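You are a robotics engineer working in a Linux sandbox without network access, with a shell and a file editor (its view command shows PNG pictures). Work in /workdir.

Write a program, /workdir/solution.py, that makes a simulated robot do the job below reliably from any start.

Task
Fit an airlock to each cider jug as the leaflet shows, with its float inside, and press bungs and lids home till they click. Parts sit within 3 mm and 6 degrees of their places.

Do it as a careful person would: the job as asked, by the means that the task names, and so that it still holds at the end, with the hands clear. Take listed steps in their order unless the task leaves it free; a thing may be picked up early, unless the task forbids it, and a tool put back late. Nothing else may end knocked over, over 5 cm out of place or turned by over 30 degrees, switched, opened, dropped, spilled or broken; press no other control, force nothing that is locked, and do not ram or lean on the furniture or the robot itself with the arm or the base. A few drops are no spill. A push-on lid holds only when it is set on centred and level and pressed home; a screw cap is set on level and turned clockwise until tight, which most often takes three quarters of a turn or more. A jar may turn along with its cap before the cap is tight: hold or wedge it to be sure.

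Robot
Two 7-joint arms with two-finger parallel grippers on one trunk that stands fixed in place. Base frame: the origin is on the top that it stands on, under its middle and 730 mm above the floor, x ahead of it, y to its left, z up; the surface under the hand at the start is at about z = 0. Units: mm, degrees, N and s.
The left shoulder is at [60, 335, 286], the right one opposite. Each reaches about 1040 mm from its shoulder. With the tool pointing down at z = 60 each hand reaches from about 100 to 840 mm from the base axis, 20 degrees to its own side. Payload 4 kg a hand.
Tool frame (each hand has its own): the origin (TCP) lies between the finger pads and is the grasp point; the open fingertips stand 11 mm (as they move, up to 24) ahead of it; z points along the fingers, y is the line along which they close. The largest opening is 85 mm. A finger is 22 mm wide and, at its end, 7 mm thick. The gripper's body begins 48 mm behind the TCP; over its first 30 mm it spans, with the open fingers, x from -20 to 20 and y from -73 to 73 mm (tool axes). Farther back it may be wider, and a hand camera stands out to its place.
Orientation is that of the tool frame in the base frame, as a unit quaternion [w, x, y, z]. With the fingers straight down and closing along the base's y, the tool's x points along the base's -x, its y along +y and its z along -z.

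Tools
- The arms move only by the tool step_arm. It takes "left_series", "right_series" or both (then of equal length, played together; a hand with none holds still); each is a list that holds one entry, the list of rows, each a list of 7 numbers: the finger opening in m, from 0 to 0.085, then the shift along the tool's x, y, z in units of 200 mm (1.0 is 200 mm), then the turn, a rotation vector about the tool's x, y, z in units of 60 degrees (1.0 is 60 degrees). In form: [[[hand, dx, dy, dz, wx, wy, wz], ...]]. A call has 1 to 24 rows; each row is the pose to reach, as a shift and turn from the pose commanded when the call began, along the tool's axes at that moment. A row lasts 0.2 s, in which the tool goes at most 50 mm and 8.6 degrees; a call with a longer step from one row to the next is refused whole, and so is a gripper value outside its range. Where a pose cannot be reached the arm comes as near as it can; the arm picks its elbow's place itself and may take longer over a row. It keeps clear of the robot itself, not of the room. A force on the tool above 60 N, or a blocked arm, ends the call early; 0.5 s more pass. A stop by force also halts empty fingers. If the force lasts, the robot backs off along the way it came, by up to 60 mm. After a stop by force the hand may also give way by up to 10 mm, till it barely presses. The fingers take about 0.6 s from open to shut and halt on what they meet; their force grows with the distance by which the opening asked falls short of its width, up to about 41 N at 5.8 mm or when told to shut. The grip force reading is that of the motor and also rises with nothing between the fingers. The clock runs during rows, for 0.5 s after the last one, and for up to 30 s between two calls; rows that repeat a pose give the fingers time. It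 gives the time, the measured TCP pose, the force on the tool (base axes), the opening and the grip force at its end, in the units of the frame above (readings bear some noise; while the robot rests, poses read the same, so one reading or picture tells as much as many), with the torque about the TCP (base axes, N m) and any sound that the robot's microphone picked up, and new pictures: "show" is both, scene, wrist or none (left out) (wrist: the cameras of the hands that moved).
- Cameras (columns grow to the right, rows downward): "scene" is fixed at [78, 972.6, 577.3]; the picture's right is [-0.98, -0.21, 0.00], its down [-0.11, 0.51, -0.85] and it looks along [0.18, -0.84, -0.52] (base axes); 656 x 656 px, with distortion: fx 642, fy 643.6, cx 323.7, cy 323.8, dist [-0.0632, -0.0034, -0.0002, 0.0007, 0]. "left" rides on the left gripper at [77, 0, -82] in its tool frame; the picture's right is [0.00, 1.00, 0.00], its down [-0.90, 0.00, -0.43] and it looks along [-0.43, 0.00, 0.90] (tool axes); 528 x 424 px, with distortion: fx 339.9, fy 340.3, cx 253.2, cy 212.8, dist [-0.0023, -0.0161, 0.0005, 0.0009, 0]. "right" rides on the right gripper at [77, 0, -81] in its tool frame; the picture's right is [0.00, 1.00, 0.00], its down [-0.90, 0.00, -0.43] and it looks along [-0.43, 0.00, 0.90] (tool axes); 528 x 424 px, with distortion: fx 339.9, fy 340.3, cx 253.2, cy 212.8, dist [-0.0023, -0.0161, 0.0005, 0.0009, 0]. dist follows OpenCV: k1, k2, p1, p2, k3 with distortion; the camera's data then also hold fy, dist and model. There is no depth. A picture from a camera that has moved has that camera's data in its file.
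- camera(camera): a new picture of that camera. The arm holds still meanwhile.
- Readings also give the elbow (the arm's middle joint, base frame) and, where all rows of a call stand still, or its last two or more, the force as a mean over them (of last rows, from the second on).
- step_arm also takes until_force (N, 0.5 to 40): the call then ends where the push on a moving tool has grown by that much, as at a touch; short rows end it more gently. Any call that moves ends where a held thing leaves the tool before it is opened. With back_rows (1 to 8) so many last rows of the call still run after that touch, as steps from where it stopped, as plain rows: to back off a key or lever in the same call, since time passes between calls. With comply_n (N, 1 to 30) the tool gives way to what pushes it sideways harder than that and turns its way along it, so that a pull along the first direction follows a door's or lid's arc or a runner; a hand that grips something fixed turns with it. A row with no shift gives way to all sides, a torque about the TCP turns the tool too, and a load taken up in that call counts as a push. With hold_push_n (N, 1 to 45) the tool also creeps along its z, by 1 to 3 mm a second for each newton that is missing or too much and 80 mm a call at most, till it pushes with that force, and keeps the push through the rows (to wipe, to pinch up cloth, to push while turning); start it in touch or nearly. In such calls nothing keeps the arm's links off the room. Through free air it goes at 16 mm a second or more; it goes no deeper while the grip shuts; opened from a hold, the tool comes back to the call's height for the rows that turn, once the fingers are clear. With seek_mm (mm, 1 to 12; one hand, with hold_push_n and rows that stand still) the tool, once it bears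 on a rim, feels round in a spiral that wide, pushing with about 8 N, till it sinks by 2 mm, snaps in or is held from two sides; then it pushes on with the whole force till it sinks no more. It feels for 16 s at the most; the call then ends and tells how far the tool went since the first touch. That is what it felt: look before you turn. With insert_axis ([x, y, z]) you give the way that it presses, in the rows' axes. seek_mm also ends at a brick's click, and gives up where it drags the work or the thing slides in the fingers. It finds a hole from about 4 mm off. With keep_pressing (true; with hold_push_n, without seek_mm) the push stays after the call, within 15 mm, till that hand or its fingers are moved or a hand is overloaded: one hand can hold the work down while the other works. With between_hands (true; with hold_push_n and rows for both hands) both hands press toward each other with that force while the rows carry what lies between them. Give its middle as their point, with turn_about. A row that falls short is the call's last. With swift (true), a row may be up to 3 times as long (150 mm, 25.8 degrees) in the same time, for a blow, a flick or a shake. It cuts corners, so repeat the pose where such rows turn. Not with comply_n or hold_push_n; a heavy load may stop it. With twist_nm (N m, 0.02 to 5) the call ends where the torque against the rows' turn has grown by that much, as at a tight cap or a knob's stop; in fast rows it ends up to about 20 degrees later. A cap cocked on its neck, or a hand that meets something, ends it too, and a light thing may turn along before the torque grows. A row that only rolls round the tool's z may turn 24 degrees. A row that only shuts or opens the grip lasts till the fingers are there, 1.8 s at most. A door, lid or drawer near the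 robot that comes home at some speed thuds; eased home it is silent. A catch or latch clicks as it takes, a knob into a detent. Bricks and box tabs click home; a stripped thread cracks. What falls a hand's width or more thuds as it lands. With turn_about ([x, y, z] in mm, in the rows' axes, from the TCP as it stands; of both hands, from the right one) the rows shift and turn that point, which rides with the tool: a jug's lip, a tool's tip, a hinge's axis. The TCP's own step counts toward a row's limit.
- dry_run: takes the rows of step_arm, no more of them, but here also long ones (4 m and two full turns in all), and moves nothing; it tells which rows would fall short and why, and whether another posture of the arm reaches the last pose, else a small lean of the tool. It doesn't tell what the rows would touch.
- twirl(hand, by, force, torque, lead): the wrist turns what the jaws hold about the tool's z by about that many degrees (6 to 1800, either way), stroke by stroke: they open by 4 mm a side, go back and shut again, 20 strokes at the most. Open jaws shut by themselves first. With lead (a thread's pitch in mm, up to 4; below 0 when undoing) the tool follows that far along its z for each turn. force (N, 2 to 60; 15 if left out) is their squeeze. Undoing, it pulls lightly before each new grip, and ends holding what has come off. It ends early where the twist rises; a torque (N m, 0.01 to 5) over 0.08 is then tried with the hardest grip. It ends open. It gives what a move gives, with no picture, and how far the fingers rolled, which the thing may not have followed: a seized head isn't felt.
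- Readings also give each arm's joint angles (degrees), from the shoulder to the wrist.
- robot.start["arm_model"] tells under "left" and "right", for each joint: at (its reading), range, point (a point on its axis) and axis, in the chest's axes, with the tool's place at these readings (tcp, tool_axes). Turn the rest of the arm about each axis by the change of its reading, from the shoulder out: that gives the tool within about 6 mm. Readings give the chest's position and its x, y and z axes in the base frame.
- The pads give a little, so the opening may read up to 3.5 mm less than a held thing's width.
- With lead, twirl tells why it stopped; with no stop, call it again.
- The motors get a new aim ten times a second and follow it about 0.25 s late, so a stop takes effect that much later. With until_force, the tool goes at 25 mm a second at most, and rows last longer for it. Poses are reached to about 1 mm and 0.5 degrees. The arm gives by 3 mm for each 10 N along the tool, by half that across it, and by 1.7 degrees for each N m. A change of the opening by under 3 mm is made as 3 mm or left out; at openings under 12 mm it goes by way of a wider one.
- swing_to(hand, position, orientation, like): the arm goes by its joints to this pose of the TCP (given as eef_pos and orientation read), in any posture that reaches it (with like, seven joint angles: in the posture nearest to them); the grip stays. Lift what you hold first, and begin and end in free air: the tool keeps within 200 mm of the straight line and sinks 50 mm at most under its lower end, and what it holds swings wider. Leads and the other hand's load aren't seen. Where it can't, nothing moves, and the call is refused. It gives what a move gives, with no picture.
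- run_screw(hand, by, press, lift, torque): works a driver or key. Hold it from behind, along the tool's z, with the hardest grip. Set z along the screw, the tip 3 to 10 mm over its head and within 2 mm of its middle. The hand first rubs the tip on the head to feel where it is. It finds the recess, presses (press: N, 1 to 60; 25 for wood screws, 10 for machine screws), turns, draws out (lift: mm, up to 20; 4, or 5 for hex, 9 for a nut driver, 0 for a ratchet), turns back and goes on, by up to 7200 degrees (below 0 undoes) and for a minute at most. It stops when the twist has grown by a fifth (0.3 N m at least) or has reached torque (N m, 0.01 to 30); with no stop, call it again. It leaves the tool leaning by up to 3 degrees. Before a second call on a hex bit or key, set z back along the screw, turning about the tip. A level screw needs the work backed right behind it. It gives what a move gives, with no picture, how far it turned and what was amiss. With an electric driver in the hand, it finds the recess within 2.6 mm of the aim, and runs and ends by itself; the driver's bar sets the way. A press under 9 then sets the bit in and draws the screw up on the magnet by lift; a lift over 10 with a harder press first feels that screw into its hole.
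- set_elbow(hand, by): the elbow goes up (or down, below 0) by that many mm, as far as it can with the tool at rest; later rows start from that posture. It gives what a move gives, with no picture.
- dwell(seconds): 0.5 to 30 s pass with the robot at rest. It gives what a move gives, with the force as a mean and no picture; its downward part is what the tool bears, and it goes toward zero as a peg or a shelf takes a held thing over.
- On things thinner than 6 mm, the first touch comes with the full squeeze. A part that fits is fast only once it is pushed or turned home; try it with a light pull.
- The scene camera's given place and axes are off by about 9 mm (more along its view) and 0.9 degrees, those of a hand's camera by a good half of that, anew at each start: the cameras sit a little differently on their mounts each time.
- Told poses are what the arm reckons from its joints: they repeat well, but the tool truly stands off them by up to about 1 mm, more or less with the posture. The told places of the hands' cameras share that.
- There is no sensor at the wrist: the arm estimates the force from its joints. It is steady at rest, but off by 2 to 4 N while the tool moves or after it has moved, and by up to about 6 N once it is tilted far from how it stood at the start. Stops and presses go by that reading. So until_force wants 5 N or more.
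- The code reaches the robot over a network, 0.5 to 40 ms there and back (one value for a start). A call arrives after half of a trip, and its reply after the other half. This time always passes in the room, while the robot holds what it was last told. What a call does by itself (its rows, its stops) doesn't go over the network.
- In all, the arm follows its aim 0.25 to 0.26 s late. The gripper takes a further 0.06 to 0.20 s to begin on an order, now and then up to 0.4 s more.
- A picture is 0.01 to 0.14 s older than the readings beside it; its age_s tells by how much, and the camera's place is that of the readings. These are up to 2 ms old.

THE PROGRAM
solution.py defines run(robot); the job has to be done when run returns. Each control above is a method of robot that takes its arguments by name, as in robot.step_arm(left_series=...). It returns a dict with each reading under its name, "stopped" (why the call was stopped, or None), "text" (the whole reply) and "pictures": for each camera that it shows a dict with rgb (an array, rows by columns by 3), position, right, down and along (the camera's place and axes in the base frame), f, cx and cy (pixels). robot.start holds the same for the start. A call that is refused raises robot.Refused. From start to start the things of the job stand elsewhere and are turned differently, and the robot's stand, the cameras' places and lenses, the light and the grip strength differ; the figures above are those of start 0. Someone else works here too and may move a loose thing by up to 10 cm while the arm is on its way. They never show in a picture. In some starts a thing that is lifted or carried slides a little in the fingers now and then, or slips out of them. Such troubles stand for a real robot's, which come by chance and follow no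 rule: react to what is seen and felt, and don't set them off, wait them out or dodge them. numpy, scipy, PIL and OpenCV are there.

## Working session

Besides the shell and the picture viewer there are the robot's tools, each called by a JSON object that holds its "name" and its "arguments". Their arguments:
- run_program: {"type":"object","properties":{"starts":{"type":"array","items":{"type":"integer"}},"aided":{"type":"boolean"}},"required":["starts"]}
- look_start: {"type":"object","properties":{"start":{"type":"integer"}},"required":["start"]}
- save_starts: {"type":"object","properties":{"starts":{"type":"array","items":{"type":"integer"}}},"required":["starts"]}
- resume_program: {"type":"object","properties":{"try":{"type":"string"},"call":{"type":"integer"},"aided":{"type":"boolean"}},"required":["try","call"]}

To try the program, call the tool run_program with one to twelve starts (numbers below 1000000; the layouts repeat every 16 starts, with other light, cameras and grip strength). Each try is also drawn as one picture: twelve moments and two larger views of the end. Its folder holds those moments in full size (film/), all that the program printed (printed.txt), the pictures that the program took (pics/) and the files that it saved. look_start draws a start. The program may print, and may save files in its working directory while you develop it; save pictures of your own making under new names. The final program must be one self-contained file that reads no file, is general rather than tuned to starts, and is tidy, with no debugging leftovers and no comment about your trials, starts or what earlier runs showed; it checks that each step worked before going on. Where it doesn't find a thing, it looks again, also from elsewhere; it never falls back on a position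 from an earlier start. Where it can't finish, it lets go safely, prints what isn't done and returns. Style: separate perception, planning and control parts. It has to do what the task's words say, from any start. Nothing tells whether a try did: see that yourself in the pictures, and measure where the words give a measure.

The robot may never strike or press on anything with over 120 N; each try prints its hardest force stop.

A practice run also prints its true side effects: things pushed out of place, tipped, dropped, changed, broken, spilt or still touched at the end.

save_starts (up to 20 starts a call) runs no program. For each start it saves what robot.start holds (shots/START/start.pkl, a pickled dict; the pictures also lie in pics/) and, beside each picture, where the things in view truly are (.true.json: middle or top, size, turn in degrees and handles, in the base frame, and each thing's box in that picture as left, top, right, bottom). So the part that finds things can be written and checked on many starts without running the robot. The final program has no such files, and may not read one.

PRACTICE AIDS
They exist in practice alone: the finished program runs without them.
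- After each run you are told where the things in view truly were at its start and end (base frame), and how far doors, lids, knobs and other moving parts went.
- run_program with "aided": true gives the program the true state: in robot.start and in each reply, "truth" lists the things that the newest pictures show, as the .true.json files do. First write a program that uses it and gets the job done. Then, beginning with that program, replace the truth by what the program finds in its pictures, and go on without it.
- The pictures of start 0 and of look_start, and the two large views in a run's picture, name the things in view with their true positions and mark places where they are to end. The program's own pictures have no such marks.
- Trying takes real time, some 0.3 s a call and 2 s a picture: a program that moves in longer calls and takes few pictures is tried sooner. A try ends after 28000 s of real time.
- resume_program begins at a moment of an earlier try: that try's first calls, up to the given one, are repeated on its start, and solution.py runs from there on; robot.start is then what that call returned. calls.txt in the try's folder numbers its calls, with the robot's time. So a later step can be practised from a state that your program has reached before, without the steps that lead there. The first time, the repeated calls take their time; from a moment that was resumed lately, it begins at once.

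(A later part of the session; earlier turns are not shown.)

```bash
cd /workdir && cat dev/src/35_world.py dev/src/30_scene.py dev/src/90_dev.py
```

```text
# ======================================================================================
# Perception: close views, and what is known of the work
# ======================================================================================

ORDER = (BUNG, BODY, FLOAT, LID)
SEAT_Z = {BUNG: 138.0, BODY: 133.0, FLOAT: 173.0, LID: 214.0}
LEAST_CLOSE_SUPPORT = {BUNG: 0.35, BODY: 0.2, FLOAT: 0.25, LID: 0.35}


def refit(part, views, slack, screens, limit=5.0):
    """The part as close views show it; None if it isn't within the limit of where it should be."""
    seen = best_fit(part.model, [part.pose], views, slack, 6, pivot=part.model.middle,
                    screens=screens)
    there = (seen.score > LEAST_CLOSE_SUPPORT[part.model] and length(seen.middle - part.middle) < limit
             and colour_share(seen, views, screens) > 0.2)
    return seen if there else None


def find_in_hand(held, views):
    """The held part in the tool's frame; between flat pads it can only slide and swing.

    One camera tells distance poorly, so a slide is believed only if it fits clearly better.
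    """
    views = [view.from_the_hand() for view in views]
    model, opening = held.model, views[0].opening
    if model is BUNG and opening > 1.6 * BUNG.radius:
        model = Squeezed(BUNG, vec(1, (opening + 0.3) / (2 * BUNG.radius), 1))
    pads = (fingertip(opening) - 8) * Z
    pivot, sliding = held.pose.inner(pads), (3, 0.2, 3, 0.3, 4, 0.3)
    poses = [held.pose.turned(rotation(swing * Y), pads).shifted(vec(x, 0, z))
             for x, z, swing in product((0, -4, 4), (0, -4, 4, 8), (0, -12, 12))]
    rough = sorted((best_fit(model, [pose], views[-1:], sliding, 6, pivot=pivot) for pose in poses),
                   key=lambda thing: -thing.score)
    slid = best_fit(model, [thing.pose for thing in rough[:3]], views, sliding, 4, pivot=pivot)
    kept = best_fit(model, [held.pose], views, (1.5, 0.2, 0.2, 0.3, 0.5, 0.3), 4, pivot=pivot)
    seen = replace(kept if kept.score > 0.85 * slid.score else slid, model=held.model)
    return seen if seen.score > LEAST_CLOSE_SUPPORT[held.model] else None


def is_gone(prop, views, screens):
    """Whether the views show enough of a prop's place to tell that it isn't there."""
    shown = sum(len(visible_curves(prop.model, prop.pose, view, screens).look) for view in views)
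    if shown < 0.5 * len(prop.model.curves.look):
        return False
    seen = best_fit(prop.model, [prop.pose], views, (2, 2, 1.5, 0, 0, 0.5), 4, screens=screens)
    return seen.score < 0.25 or length((seen.pose.p - prop.pose.p)[:2]) > 5


class World:
    """The props, the loose parts, and which parts each jug has got."""

    def __init__(self):
        self.props = {}
        self.loose = []
        self.fitted = []    # (shape, jug)

    def seated(self, shape, jug):
        return Thing(shape, self.props["carrier"].pose @ Pose(vec(jug, 0, SEAT_Z[shape])))

    def fitted_parts(self):
        return [self.seated(shape, jug) for shape, jug in self.fitted]

    def loose_parts(self, shape):
        return [part for part in self.loose if part.model is shape]

    def open_jugs(self, shape):
        return [jug for jug in JUGS if (shape, jug) not in self.fitted]

    def solids(self, but=None):
        things = (*self.props.values(), *self.fitted_parts(), *self.loose)
        return solids_of(thing for thing in things if thing is not but)

    def update(self, views, x=TABLE_X, y=TABLE_Y):
        """Take in what the views show of this part of the table."""
        plan = Plan(views, np.clip(x, *TABLE_X), np.clip(y, *TABLE_Y))
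        self.update_props(plan)
        for shape in ORDER:
            known = self.loose_parts(shape)
            self.loose = [part for part in self.loose if part not in known]
            wanted, solids = len(self.open_jugs(shape)), [*self.solids(), *FIXTURES]
            if wanted:
                unseen = [part for part in known
                          if len(nearest_views(part.middle, views, solids, 2)) < 2]
                found = find_parts(shape, plan, solids + solids_of(unseen),
                                   [part for part in known if part not in unseen])
                self.loose += sorted(unseen + found, key=lambda part: -part.score)[:wanted]

    def update_props(self, plan):
        gone = [name for name, prop in self.props.items() if name in ("carrier", "rack", "board")
                and is_gone(prop, plan.views, self.solids(but=prop))]
        if gone or not self.is_known:
            for name, prop in find_props(plan).items():
                old = self.props.get(name)
                if old and name == "carrier" and old.pose.R[:, 0] @ prop.pose.R[:, 0] < 0:
                    prop.pose = prop.pose.turned(rotation(180 * Z), prop.pose.p)
                if old is None or name in gone:
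                    self.props[name] = prop

    @property
    def is_known(self):
        return "carrier" in self.props and "leaflet" in self.props

    def find_seat(self, shape, jug, views):
        """Where close views put the foot of this shape in a jug; None if the jug isn't there."""
        carrier = best_fit(CARRIER, [self.props["carrier"].pose], views, LEVEL, 6,
                           screens=solids_of(self.fitted_parts()))
        if carrier.score < 0.3:
            return None
        if shape is BUNG:
            return carrier.pose.outer(vec(jug, 0, SEAT_Z[BUNG]))
        base = BUNG if shape is BODY else BODY
        others = solids_of(self.seated(*fit) for fit in self.fitted if fit[1] != jug)
        seen = refit(Thing(base, carrier.pose @ Pose(vec(jug, 0, SEAT_Z[base]))), views,
                     (1.5, 1.5, 1, 1, 1, 0), others)
        return seen and seen.pose.outer(base.height * Z) + (
            SEAT_Z[shape] - SEAT_Z[base] - base.height) * Z

    def find_seated(self, shape, jug, views):
        """The part that the views show in this seat, or None. A float hides the cup's tube."""
        others = solids_of(self.seated(*fit) for fit in self.fitted if fit[1] != jug)
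        seen = refit(self.seated(shape, jug), views, (2, 2, 1.5, 1.5, 1.5, 0),
                     others + self.props["carrier"].solids, limit=4.0)
        if seen and shape is FLOAT:
            tube = best_fit(TUBE, [self.seated(BODY, jug).pose], views, (1, 1, 0.5, 0, 0, 0), 3)
            seen = seen if seen.score > tube.score else None
        return seen if seen and angle_between(seen.pose.z, Z) < 6 else None
# ======================================================================================
# Perception: finding the props and the parts
# ======================================================================================

TABLE_X, TABLE_Y = (20, 760), (-740, 900)
LEVEL = (4, 4, 1.5, 0, 0, 2)


def best_fit(model, poses, views, slack, reach, **how):
    """The best supported of the fits that begin at these poses, or None without any."""
    fits = [fit(model, pose, views, slack, reach=reach, **how) for pose in poses]
    things = [Thing(model, pose, support(model, pose, views, how.get("screens", ())))
              for pose in fits]
    return max(things, key=lambda thing: thing.score, default=None)


def find_carrier(plan):
    poses = plan.search(CARRIER.curves, PLANK_Z, np.arange(0, 180, 2.0), 3, shrink=3)
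    return best_fit(CARRIER, poses, plan.views, LEVEL, 5)


def find_leaflet(views, others):
    """The leaflet's print gives many points on its leaning face; its outline does the rest."""
    points = textured_points(views)
    points = points[(points[:, 2] > 20) & (points[:, 2] < 270) & (clearance(points, others) > 25)]
    feet = []
    for yaw in np.arange(0, 360, 1.0):
        face = rotation(yaw * Z) @ rotation(LEAFLET_SLOPE * X)
        depths = points @ face[:, 2]
        close = np.abs(depths - depths[::3, None]) < 3
        feet += [(row.sum(), face, points[row]) for row in close[np.argsort(-close.sum(1))[:1]]]
    count, face, on_face = max(feet, key=lambda foot: foot[0], default=(0, None, None))
    if count < 12:
        return None
    middle = np.median(on_face, axis=0)
    middle += face[:, 2] * np.median((on_face - middle) @ face[:, 2])
    frame = Pose(middle - face[:, 1] * middle[2] / face[2, 1], face)
    poses = [frame @ Pose(x * X) for x in range(-200, 201, 2)]
    ranked = sorted(poses, key=lambda pose: -support(LEAFLET, pose, views))
    return best_fit(LEAFLET, ranked[:3], views, (4, 4, 0, 0, 0, 1), 4)


def find_props(plan):
    """The carrier, the two boards, the leaflet and the bench, as far as they are seen."""
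    views = plan.views
    block = RACK.curves[RACK.curves.points[:, 2] == RACK_Z]
    rack = best_fit(RACK, plan.search(block, RACK_Z, np.arange(0, 360, 4.0), 3, shrink=2),
                    views, LEVEL, 5)
    boards = [pose for pose in plan.search(BOARD.curves, BOARD_Z, np.arange(0, 180, 3.0), 12, 3)
              if rack is None or length(pose.p - rack.pose.p) > 150]
    found = [find_carrier(plan), rack, best_fit(BOARD, boards[:3], views, LEVEL, 5),
             best_fit(BENCH, plan.search(BENCH.curves, BENCH_Z, [0], 2, shrink=2), views,
                      (4, 4, 1, 0, 0, 0), 5)]
    props = [thing for thing in found if thing and thing.score > 0.35]
    leaflet = find_leaflet(views, solids_of(props))
    return {thing.model.name: replace(thing, pose=thing.pose.shifted(-thing.pose.p[2] * Z))
            for thing in (*props, leaflet) if thing}


def chroma(lab):
    return np.hypot(lab[..., 1], lab[..., 2])


def hue(lab):
    return np.degrees(np.arctan2(lab[..., 2], lab[..., 1]))


def is_red(lab):
    return (chroma(lab) > 38) & (hue(lab) > 20) & (hue(lab) < 47)


def is_orange(lab):
    return (chroma(lab) > 42) & (hue(lab) > 46) & (hue(lab) < 72)


def is_pale(lab):
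    return (chroma(lab) < 19) & (lab[..., 0] > 25)


COLOURS = {BUNG: is_orange, BODY: is_pale, FLOAT: is_pale, LID: is_red}
LEAST_SUPPORT = {BUNG: 0.42, BODY: 0.22, FLOAT: 0.3, LID: 0.42}


def colour_share(part, views, screens=()):
    """The share of the part's face that has its colour in the views."""
    core = part.solids[0]
    points = replace(core, half=0.6 * core.half).skin(6)
    hits = [np.zeros(10)]
    for view in views:
        seen = view.shows(points, screens)
        if seen.any():
            hits.append(COLOURS[part.model](view.sample(view.project(points[None, seen]))[0]))
    return float(np.concatenate(hits).mean())


def overlaps(part, solids):
    """Whether the wide end of a part would take up the same room as any of these solids."""
    core = part.solids[0]
    points = np.vstack([replace(core, half=share * core.half).skin(5) for share in (1, 0.5, 0.1)])
    return clearance(points, solids).min() < -3.5


def guesses(shape, plan, solids):
    """Rough poses that are worth a fit, in groups: one group for each spot of the plan."""
    groups = []
    if shape in (BUNG, LID):
        tilts = {BUNG: ((63, 20), (90, 20)), LID: ((25, 60), (155, 90), (90, 20))}[shape]
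        axes = [Z, -Z] + [leaning(tilt, yaw) for tilt, step in tilts for yaw in range(0, 360, step)]
        for place in plan.blobs(COLOURS[shape], shape.height / 2 + 8, shape.radius):
            place[2] = floor_height(place, solids)
            if place[2] < RACK_Z + 5 and clearance(place + 25 * Z, solids) > 5:
                groups.append([shape.resting(place, axis) for axis in axes])
        return groups[:8]
    top = ring(shape.radius - 0.5, 0, spacing=1.5)
    stands = [(0, Z), (BOARD_Z, Z)]
    if shape is BODY:
        stands += [(RACKED_BODY_Z, Z), (0, -Z), (BOARD_Z, -Z)]
    for floor, axis in stands:
        level = floor + 2 * shape.solids[0].half[2] if axis[2] < 0 else floor + shape.height
        groups += [[shape.resting(pose.p + floor * Z, axis)]
                   for pose in plan.search(top, level - 0.5, [0], 6 if axis[2] > 0 else 2)]
    lying = shape.resting(np.zeros(3), X)
    outline = shape.seen_from(lying.inner(2000 * Z))
    outline = Curves(lying.outer(outline.points), outline.tangents @ lying.R.T, outline.look)
    yaws = np.arange(0, 360 if shape is BODY else 180, 7.5)
    for floor in (0, BOARD_Z):
        groups += [[pose.shifted(floor * Z) @ lying]
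                   for pose in plan.search(outline, floor + shape.radius, yaws, 10)]
    return [group for group in groups if not overlaps(Thing(shape, group[0]), solids)]


def nearest_views(point, views, screens, count):
    showing = [view for view in views if view.shows(point, screens)]
    return sorted(showing, key=lambda view: length(view.camera.p - point))[:count]


def settle(shape, poses, views, screens):
    """Fit a part to the views from the likeliest of these poses; None if it isn't there."""
    views = nearest_views(poses[0].outer(shape.middle), views, screens, 5)
    if len(views) < 2 or colour_share(Thing(shape, poses[0]), views, screens) < 0.3:
        return None
    how = dict(pivot=shape.middle, screens=screens)
    if len(poses) > 3:
        rough = [best_fit(shape, [pose], views[:2], (3, 3, 1, 3, 3, 6), 3, **how) for pose in poses]
        poses = [thing.pose for thing in sorted(rough, key=lambda thing: -thing.score)[:3]]
    part = best_fit(shape, poses, views, (3, 3, 2, 2, 2, 5), 3, **how)
    if part.score < LEAST_SUPPORT[shape] or colour_share(part, views, screens) < 0.5:
        return None
    return part


def closed_top(part, views, screens):
    """Above 0 if a float's top is its closed end, below 0 if not; near 0 if the views can't tell.

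    The hollow end is much darker than the wall beside it.
    """
    votes = []
    for sign, centre in ((1, part.pose.outer(FLOAT.height * Z)), (-1, part.pose.p)):
        for view in views:
            sight = unit(view.camera.p - centre)
            facing = sign * part.pose.z @ sight
            face = centre + 4 * unit(sight - part.pose.z * (sight @ part.pose.z))
            if facing > 0.25 and view.shows(face, screens):
                wall = np.vstack([part.middle, part.pose.outer(ring(9.8, 0).points) + centre - part.pose.p])
                lightness = view.sample(view.project(np.vstack([face, wall]))[None])[0, :, 0]
                ratio = lightness[0] / np.percentile(lightness[1:], 90)
                votes.append(sign * facing * np.clip((ratio - 0.6) / 0.2, -1, 1))
    return float(np.sum(votes))


def upside_down(part):
    return Thing(part.model, part.pose.turned(rotation(180 * part.pose.R[:, 0]), part.middle),
                 part.score)


def at_rest(part, solids):
    """The part without the small tilt and the small gap to its floor that a fit leaves."""
    pose = part.pose
    for axis in (Z, -Z, unit(pose.z * vec(1, 1, 0))):
        if angle_between(pose.z, axis) < 4.5:
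            pose = pose.turned(turn_onto(pose.z, axis), part.middle)
    floor = floor_height(part.middle, solids)
    floors = vec(0, floor, RACKED_BODY_Z if abs(floor - RACK_Z) < 1 else floor)
    gap = min(part.model.lowest(pose) - floors, key=abs)
    return replace(part, pose=pose.shifted(-gap * Z) if abs(gap) < 4 else pose)


def find_parts(shape, plan, solids, known=()):
    """The loose parts of this shape that the plan shows among solids, best seen first."""
    groups = [[part.pose] for part in known] + guesses(shape, plan, solids)
    fits = [settle(shape, poses, plan.views, solids) for poses in groups]
    parts = []
    for part in sorted(filter(None, fits), key=lambda part: -part.score):
        if not overlaps(part, solids + solids_of(parts)):
            if shape is FLOAT and closed_top(part, plan.views, solids) < 0:
                part = upside_down(part)
            parts.append(at_rest(part, solids))
    return parts
# ---------------- dev tail (never in the final file) ----------------
import pickle as _pk, time as _tm, traceback as _tb
np.set_printoptions(precision=1, suppress=True, linewidth=220)
_NAMES={'bung':'bored bung','body':'airlock body','float':'airlock float','lid':'airlock lid','carrier':'cider carrier'}
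_S=dict(t=0,truth=[],calls=0,views=[],events=[],cpu=0)
def _log(*a): print('[%5.1f #%d v%d]'%(_S['t'],_S['calls'],len(_S['views'])-1),*a,flush=True)
def _true(name,p,axis=None):
    T=[t for t in _S['truth'] if t['name']==_NAMES[name]]
    if not T: return ''
    t=min(T,key=lambda t:length(p-vec(*t['centre']))); d=p-vec(*t['centre'])
    return 'err %s tilt %s'%(d,t['tilt']) if length(d)<25 else 'true? %s t%s'%(t['centre'],t['tilt'])
def _desc(t): return 'None' if t is None else '%s %s t%.1f s%.2f %s'%(t.model.name,t.middle,angle_between(t.pose.z,Z),t.score,_true(t.model.name,t.middle))
def _wrap(owner,name,after=None,before=None):
    g=globals(); f=g[name] if owner is None else getattr(owner,name)
    def w(*a,**k):
        if before: before(*a,**k)
        r=f(*a,**k)
        if after: after(r,*a,**k)
        return r
    if owner is None: g[name]=w
    else: setattr(owner,name,w)
def _read(r,arm,reply):
    _S['t']=reply['time']; _S['calls']+=reply is not arm.robot.start; _S['arm']=arm
    if reply.get('truth') and reply.get('pictures'): _S['truth']=reply['truth']
    if reply.get('pictures') and reply is not arm.robot.start: _S['pic']=reply['pictures'].get(arm.side)
    if reply.get('heard'): _log('   heard',reply['heard'],'f',arm.force)
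    if reply.get('stopped'): _log('   stopped',reply['stopped'][:(52 if 'as much as was asked' in reply['stopped'] else 400)],arm.tool.p,'f',arm.force,'w',arm.opening,arm.grip_force)
_wrap(Arm,'read',_read)
def _look(v,arm):
    pic=dict(_S['pic']); pic['rgb']=cv2.imencode('.png',np.asarray(pic['rgb']))[1].tobytes()
    v.n=len(_S['views'])
    _S['views'].append(dict(pic=pic,p=arm.tool.p,w=arm.opening,side=arm.side,truth=_S['truth'],t=_S['t'],held=arm.held and (arm.held.model.name,arm.held.pose.p,arm.held.pose.R)))
_wrap(Arm,'look',_look)
def _swing(r,arm,goal):
    if length(arm.posture.elbow-goal.elbow)>25: _log('   POSTURE',goal.joints,arm.posture.joints)
_wrap(Arm,'swing',_swing)
def _pack(t): return t and (t.model.name,t.pose.p,t.pose.R,t.score)
def _state(w): return dict(props=[_pack(t) for t in w.props.values()],loose=[_pack(t) for t in w.loose],fitted=[(s.name,j) for s,j in w.fitted])
def _ev(kind,views,**k): _S['events'].append(dict(kind=kind,views=[v.n for v in views],world=_state(_S['worker'].world),**k))
def _upd(r,w,views,*a):
    _log('update props',{n:(t.pose.p[:2].round().tolist(),round(t.score,2)) for n,t in w.props.items()})
    print('     ',' | '.join('%s %s t%d %.2f'%(t.model.name,t.middle.round().astype(int),angle_between(t.pose.z,Z),t.score) for t in w.loose))
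_wrap(World,'update',_upd,lambda w,views,*a:_ev('update',views,xy=a))
_refit0=refit
def refit(part,views,slack,screens,limit=5.0):
    r=_refit0(part,views,slack,screens,limit)
    seen=r or best_fit(part.model,[part.pose],views,slack,6,pivot=part.model.middle,screens=screens)
    if r or seen.score>0.1: _log('   refit','' if r else 'FAIL',_desc(seen),'moved',seen.middle-part.middle,'col %.2f'%colour_share(seen,views,screens))
    _ev('refit',views,part=_pack(part),slack=slack,seen=_pack(seen),ok=bool(r)); return r
def _inhand(r,held,views):
    if r is None: _log('   inhand FAIL')
    else:
        tool=views[-1].tool; t=Thing(r.model,tool@r.pose)
        _log('   inhand s%.2f'%r.score,'d',r.middle-held.middle,'turn %.1f'%angle_between(r.pose.z,held.pose.z),'tilt %.1f'%angle_between(t.pose.z,Z),_true(r.model.name,t.middle),'w',views[-1].opening,_S['arm'].grip_force)
    _ev('inhand',views,part=_pack(held),seen=_pack(r))
_wrap(None,'find_in_hand',_inhand)
_wrap(World,'find_seat',lambda r,w,sh,jug,views:_log('   seat',r,'vs nominal',r is not None and r-w.seated(sh,jug).pose.p))
def _errand(r,*a):
    if r: e,p=r; _log('ERRAND',e.part.model.name,e.part.middle,'t%d'%angle_between(e.part.pose.z,Z),e.side,'jug',e.jug,'cost %.2f lean %d tilt %d open+%d'%(e.cost,round(e.grasp.lean),angle_between(p.tool.z,-Z),p.opening-e.grasp.width),p.posture.joints.round())
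_wrap(None,'plan_errand',_errand)
for _n in ('hand_over','set_down'): _wrap(Worker,_n,None,lambda *a,_n=_n:_log(_n.upper()))
_wrap(Worker,'look_around',None,lambda w,place,close=False:_log('LOOK AROUND',place,close))
_bf0=best_fit
def best_fit(model,*a,**k):
    r=_bf0(model,*a,**k)
    if model is TUBE: _log('   tube %.2f'%r.score)
    return r
_wrap(Worker,'lower',lambda r,w,arm,release,seat:_log('   lowered: foot',(arm.tool@arm.held.pose).p-seat,'f',arm.force,arm.posture.joints.round()))
_wrap(Arm,'press',lambda r,arm,top:_log('   pressed',arm.side,r,'top',top.p))
def _verdict(robot):
    T=robot.camera(camera='scene').get('truth')
    if not T: return
    c=[t for t in T if t['name']=='cider carrier'][0]; C=Pose(vec(*c['centre'][:2],0),rotation(c['yaw']*Z)); ok=True; s=''
    for j in JUGS:
        for n,z in (('bung',152),('body',178),('float',191),('lid',220)):
            p=C.outer(vec(j,0,z)); t=min((t for t in T if t['name']==_NAMES[n]),key=lambda t:length(p-vec(*t['centre'])),default=None)
            d=vec(*t['centre'])-p if t else vec(99,99,99); good=t and length(d[:2])<2.6 and abs(d[2])<0.6 and t['tilt']<5; ok&=bool(good)
            s+=' %s%s:%.0f/%.0f/t%s'%('' if good else '!!',n[:2],length(d[:2]),d[2],t and t['tilt'])
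    print('VERDICT','OK' if ok else 'BAD',s)
_run0=run
_W0=Worker.__init__
def _init(self,robot): _W0(self,robot); _S['worker']=self
Worker.__init__=_init
def run(robot):
    try: _run0(robot)
    except Exception: _tb.print_exc(); print(_tb.format_exc())
    finally:
        try: _verdict(robot)
        except Exception: print(_tb.format_exc())
        w=_S['worker']; _log('END cpu %.0f'%_tm.process_time())
        _pk.dump(dict(views=_S['views'],events=_S['events'],mounts={s:(a.mount.p,a.mount.R) for s,a in w.arms.items()}),open('log.pkl','wb'))
```

```bash
cd /workdir && cat dev/t19.py dev/t32.py dev/runlog.py dev/sub.py
```

```text
exec(open('/workdir/dev/load.py').read())
MODELS={m.name:m for m in (BUNG,BODY,FLOAT,LID,CARRIER,RACK,BOARD,BENCH,LEAFLET)}
def mkworld(f):
    w=World()
    for n,p,R,s in pickle.load(open(f.replace('log.pkl','things.pkl'),'rb')):
        t=Thing(MODELS[n],Pose(p,R),s)
        if isinstance(t.model,Prop): t.pose=t.pose.shifted(-p[2]*Z); w.props[n]=t
        else: w.loose.append(t)
    rack=w.props['rack']
    for i,t in enumerate(w.loose):
        if t.model is FLOAT and abs(t.pose.z[2])<.3 and t.pose.z@(t.middle-rack.pose.p)<0: w.loose[i]=upside_down(t)
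    return w
if __name__=='__main__':
  for s in SIDES:
    P=parked(s); Q=Posture.of(s,P.joints); print(P.joints,length(Q.tool.p-P.tool.p),np.abs(Q.tool.R-P.tool.R).max(),length(P.elbow-Q.elbow))
    print([None if p is None else round(p.strain,2) for p in survey_postures(s)])
  for f in [SETS[int(a)] for a in sys.argv[1:]] or SETS:
    w=mkworld(f); print(f[-15:-8]); now={s:parked(s) for s in SIDES}
    def room_for(side,part): return Room(now[side],w.solids(part)+parked(OTHER[side]).solids(85))
    for p in w.loose:
        p.pose=at_rest(p,solids_of(w.props.values())).pose
    for sh in ORDER:
        for k in range(5):
            if not w.open_jugs(sh): break
            t0=time.time(); e=plan_errand(w,sh,room_for); t1=time.time()
            if e is None: print('   NO PLAN',sh.name,[(p.middle.round(),angle_between(p.pose.z,Z)) for p in w.loose_parts(sh)]); break
            e,pick=e; side=e.side; now[OTHER[side]]=parked(OTHER[side])
            r1=room_for(side,None).route(Posture.reaching(side,backed_off(pick.tool)),pick.opening)
            w.loose.remove(e.part); now[side]=Posture.reaching(side,lifted(pick.tool,e.part))
            lean=angle_between(e.grasp.tool.z,-Z)*np.sign(e.grasp.tool.R[2,0]+1e-6)
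            s='  %-5s t%3d %-5s jug%4d cost %.2f (g %.2f p %.2f) lean %4d tilt %2d open+%d  %.1fs'%(sh.name,angle_between(e.part.pose.z,Z),side,e.jug,e.cost,e.grasp.cost,pick.cost,round(lean),angle_between(pick.tool.z,-Z),pick.opening-e.grasp.width,t1-t0)
            s+=' r1 %s'%(r1 and [int(p.tool.p[2]) for p in r1])
            seat=w.seated(sh,e.jug); grasp=e.grasp; held=Thing(sh,grasp.tool.inverse())
            if e.cost>5:
                rm=room_for(side,None).carrying(held.solids); t0=time.time()
                off=plan_offer(rm,held,grasp.width,Room(now[OTHER[side]],w.solids()),seat)
                s+=' OFFER %s %.1fs'%(off and (round(off.cost,2),off.posture.joints.round()),time.time()-t0)
                if off:
                    side=OTHER[side]; grasp,pk=plan_taking(Room(now[side],w.solids()+off.posture.solids(grasp.width)),Thing(sh,off.tool@held.pose),seat); now[side]=pk.posture; held=Thing(sh,grasp.tool.inverse()); s+=' take %.2f %s'%(pk.cost,pk.posture.joints.round())
                else:
                    d=plan_set_down(rm,held,grasp.width); t=Thing(sh,d.tool@held.pose); t.pose=t.pose.shifted(-2*Z); w.loose.append(t); now[side]=Posture.reaching(side,backed_off(d.tool)); print(s,'SET DOWN',t.middle,t.pose.z,d.cost); continue
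            pl=plan_place(room_for(side,None),seat,grasp)
            if pl:
                fz=release_height(sh,grasp); hv=hover_over(pl.tool,sh,grasp); rm=room_for(side,None).carrying(held.solids); t0=time.time()
                L=plan_close_looks(rm,hv,vec(*seat.pose.p[:2],HANDLING[sh].mouth_z),grasp.width)
                r2=rm.route(Posture.reaching(side,L[0]),grasp.width) if L else None
                s+=' | place %.2f drop %.0f looks %s r2 %s %.1fs'%(pl.cost,fz-SEAT_Z[sh],[tuple(int(round(v)) for v in hv.inner(l.p)) for l in L],r2 and [int(p.tool.p[2]) for p in r2],time.time()-t0)
                now[side]=Posture.reaching(side,hv)
            w.fitted.append((sh,e.jug))
            if sh in (BUNG,LID):
                pr=min([plan_press(room_for(x,None),seat) for x in SIDES],key=cost_of); s+=' press %s'%(pr and (pr.posture.side,round(pr.cost,2)),)
            print(s,flush=True)
__name__='x'
exec(open('/workdir/dev/t19.py').read())
w=mkworld(SETS[11]); now={s:parked(s) for s in SIDES}
for j in JUGS: w.fitted+=[(BUNG,j),(BODY,j)]
w.loose=[]
for sh in (FLOAT,LID,BUNG):
 for g in pinches_across(sh,False):
  if round(g.lean) not in (98,-98,120,180,-180,150,-135,-120): continue
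  held=Thing(sh,g.tool.inverse()); rm=Room(now['left'],w.solids()+parked('right').solids(85),held.solids); t0=time.time()
  off=plan_offer(rm,held,g.width,Room(now['right'],w.solids()),w.seated(sh,-100))
  print(sh.name,round(g.lean),g.tool.p,off and (round(off.cost,2),off.posture.joints.round()),round(time.time()-t0,1),flush=True)
exec(open('/workdir/dev/load.py').read())
MODELS={m.name:m for m in (BUNG,BODY,FLOAT,LID,CARRIER,RACK,BOARD,BENCH,LEAFLET)}
def unpack(t): return t and Thing(MODELS[t[0]],Pose(t[1],t[2]),t[3])
class Run:
    def __init__(s,n):
        s.dir=sorted(glob.glob('/workdir/runs/%03d_*'%int(n)))[0] if '_' not in str(n) else '/workdir/runs/'+n
        s.D=pickle.load(open(s.dir+'/log.pkl','rb')); s.events=s.D['events']; s.M={k:Pose(*v) for k,v in s.D['mounts'].items()}; s.c={}
    def view(s,i):
        if i not in s.c:
            l=s.D['views'][i]; pic=dict(l['pic']); pic['rgb']=cv2.imdecode(np.frombuffer(pic['rgb'],'u1'),1)
            held=Thing(MODELS[l['held'][0]],Pose(*l['held'][1:])).solids if l['held'] else ()
            v=View(pic,l['p'],l['w'],s.M[l['side']],held); v.side=l['side']; v.truth=l['truth']; v.n=i; s.c[i]=v
        return s.c[i]
    def world(s,e):
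        w=World(); W=e['world']; w.props={t[0]:unpack(t) for t in W['props']}; w.loose=[unpack(t) for t in W['loose']]; w.fitted=[(MODELS[n],j) for n,j in W['fitted']]; return w
def tile(ims,cols,out):
    h=max(i.shape[0] for i in ims); w=max(i.shape[1] for i in ims); rows=-(-len(ims)//cols)
    A=np.zeros((rows*h,cols*w,3),'u1')
    for k,i in enumerate(ims): A[k//cols*h:k//cols*h+i.shape[0],k%cols*w:k%cols*w+i.shape[1]]=i
    cv2.imwrite(out,A)
def label(im,s): cv2.putText(im,s,(5,18),0,.55,(0,0,0),3); cv2.putText(im,s,(5,18),0,.55,(255,255,255),1); return im
def sub(f,a,b,n=1):
    f='/workdir/dev/src/'+[x for x in __import__('os').listdir('/workdir/dev/src') if x.startswith(str(f))][0]
    s=open(f).read(); assert s.count(a)>=1,(f,a); assert n==0 or s.count(a)==1,('ambiguous',a); open(f,'w').write(s.replace(a,b))
def between(f,a,b,new):
    f='/workdir/dev/src/'+[x for x in __import__('os').listdir('/workdir/dev/src') if x.startswith(str(f))][0]
    s=open(f).read(); assert s.count(a)==1,(f,a); i=s.index(a); j=s.index(b,i) if b else len(s); open(f,'w').write(s[:i]+new+s[j:])
```

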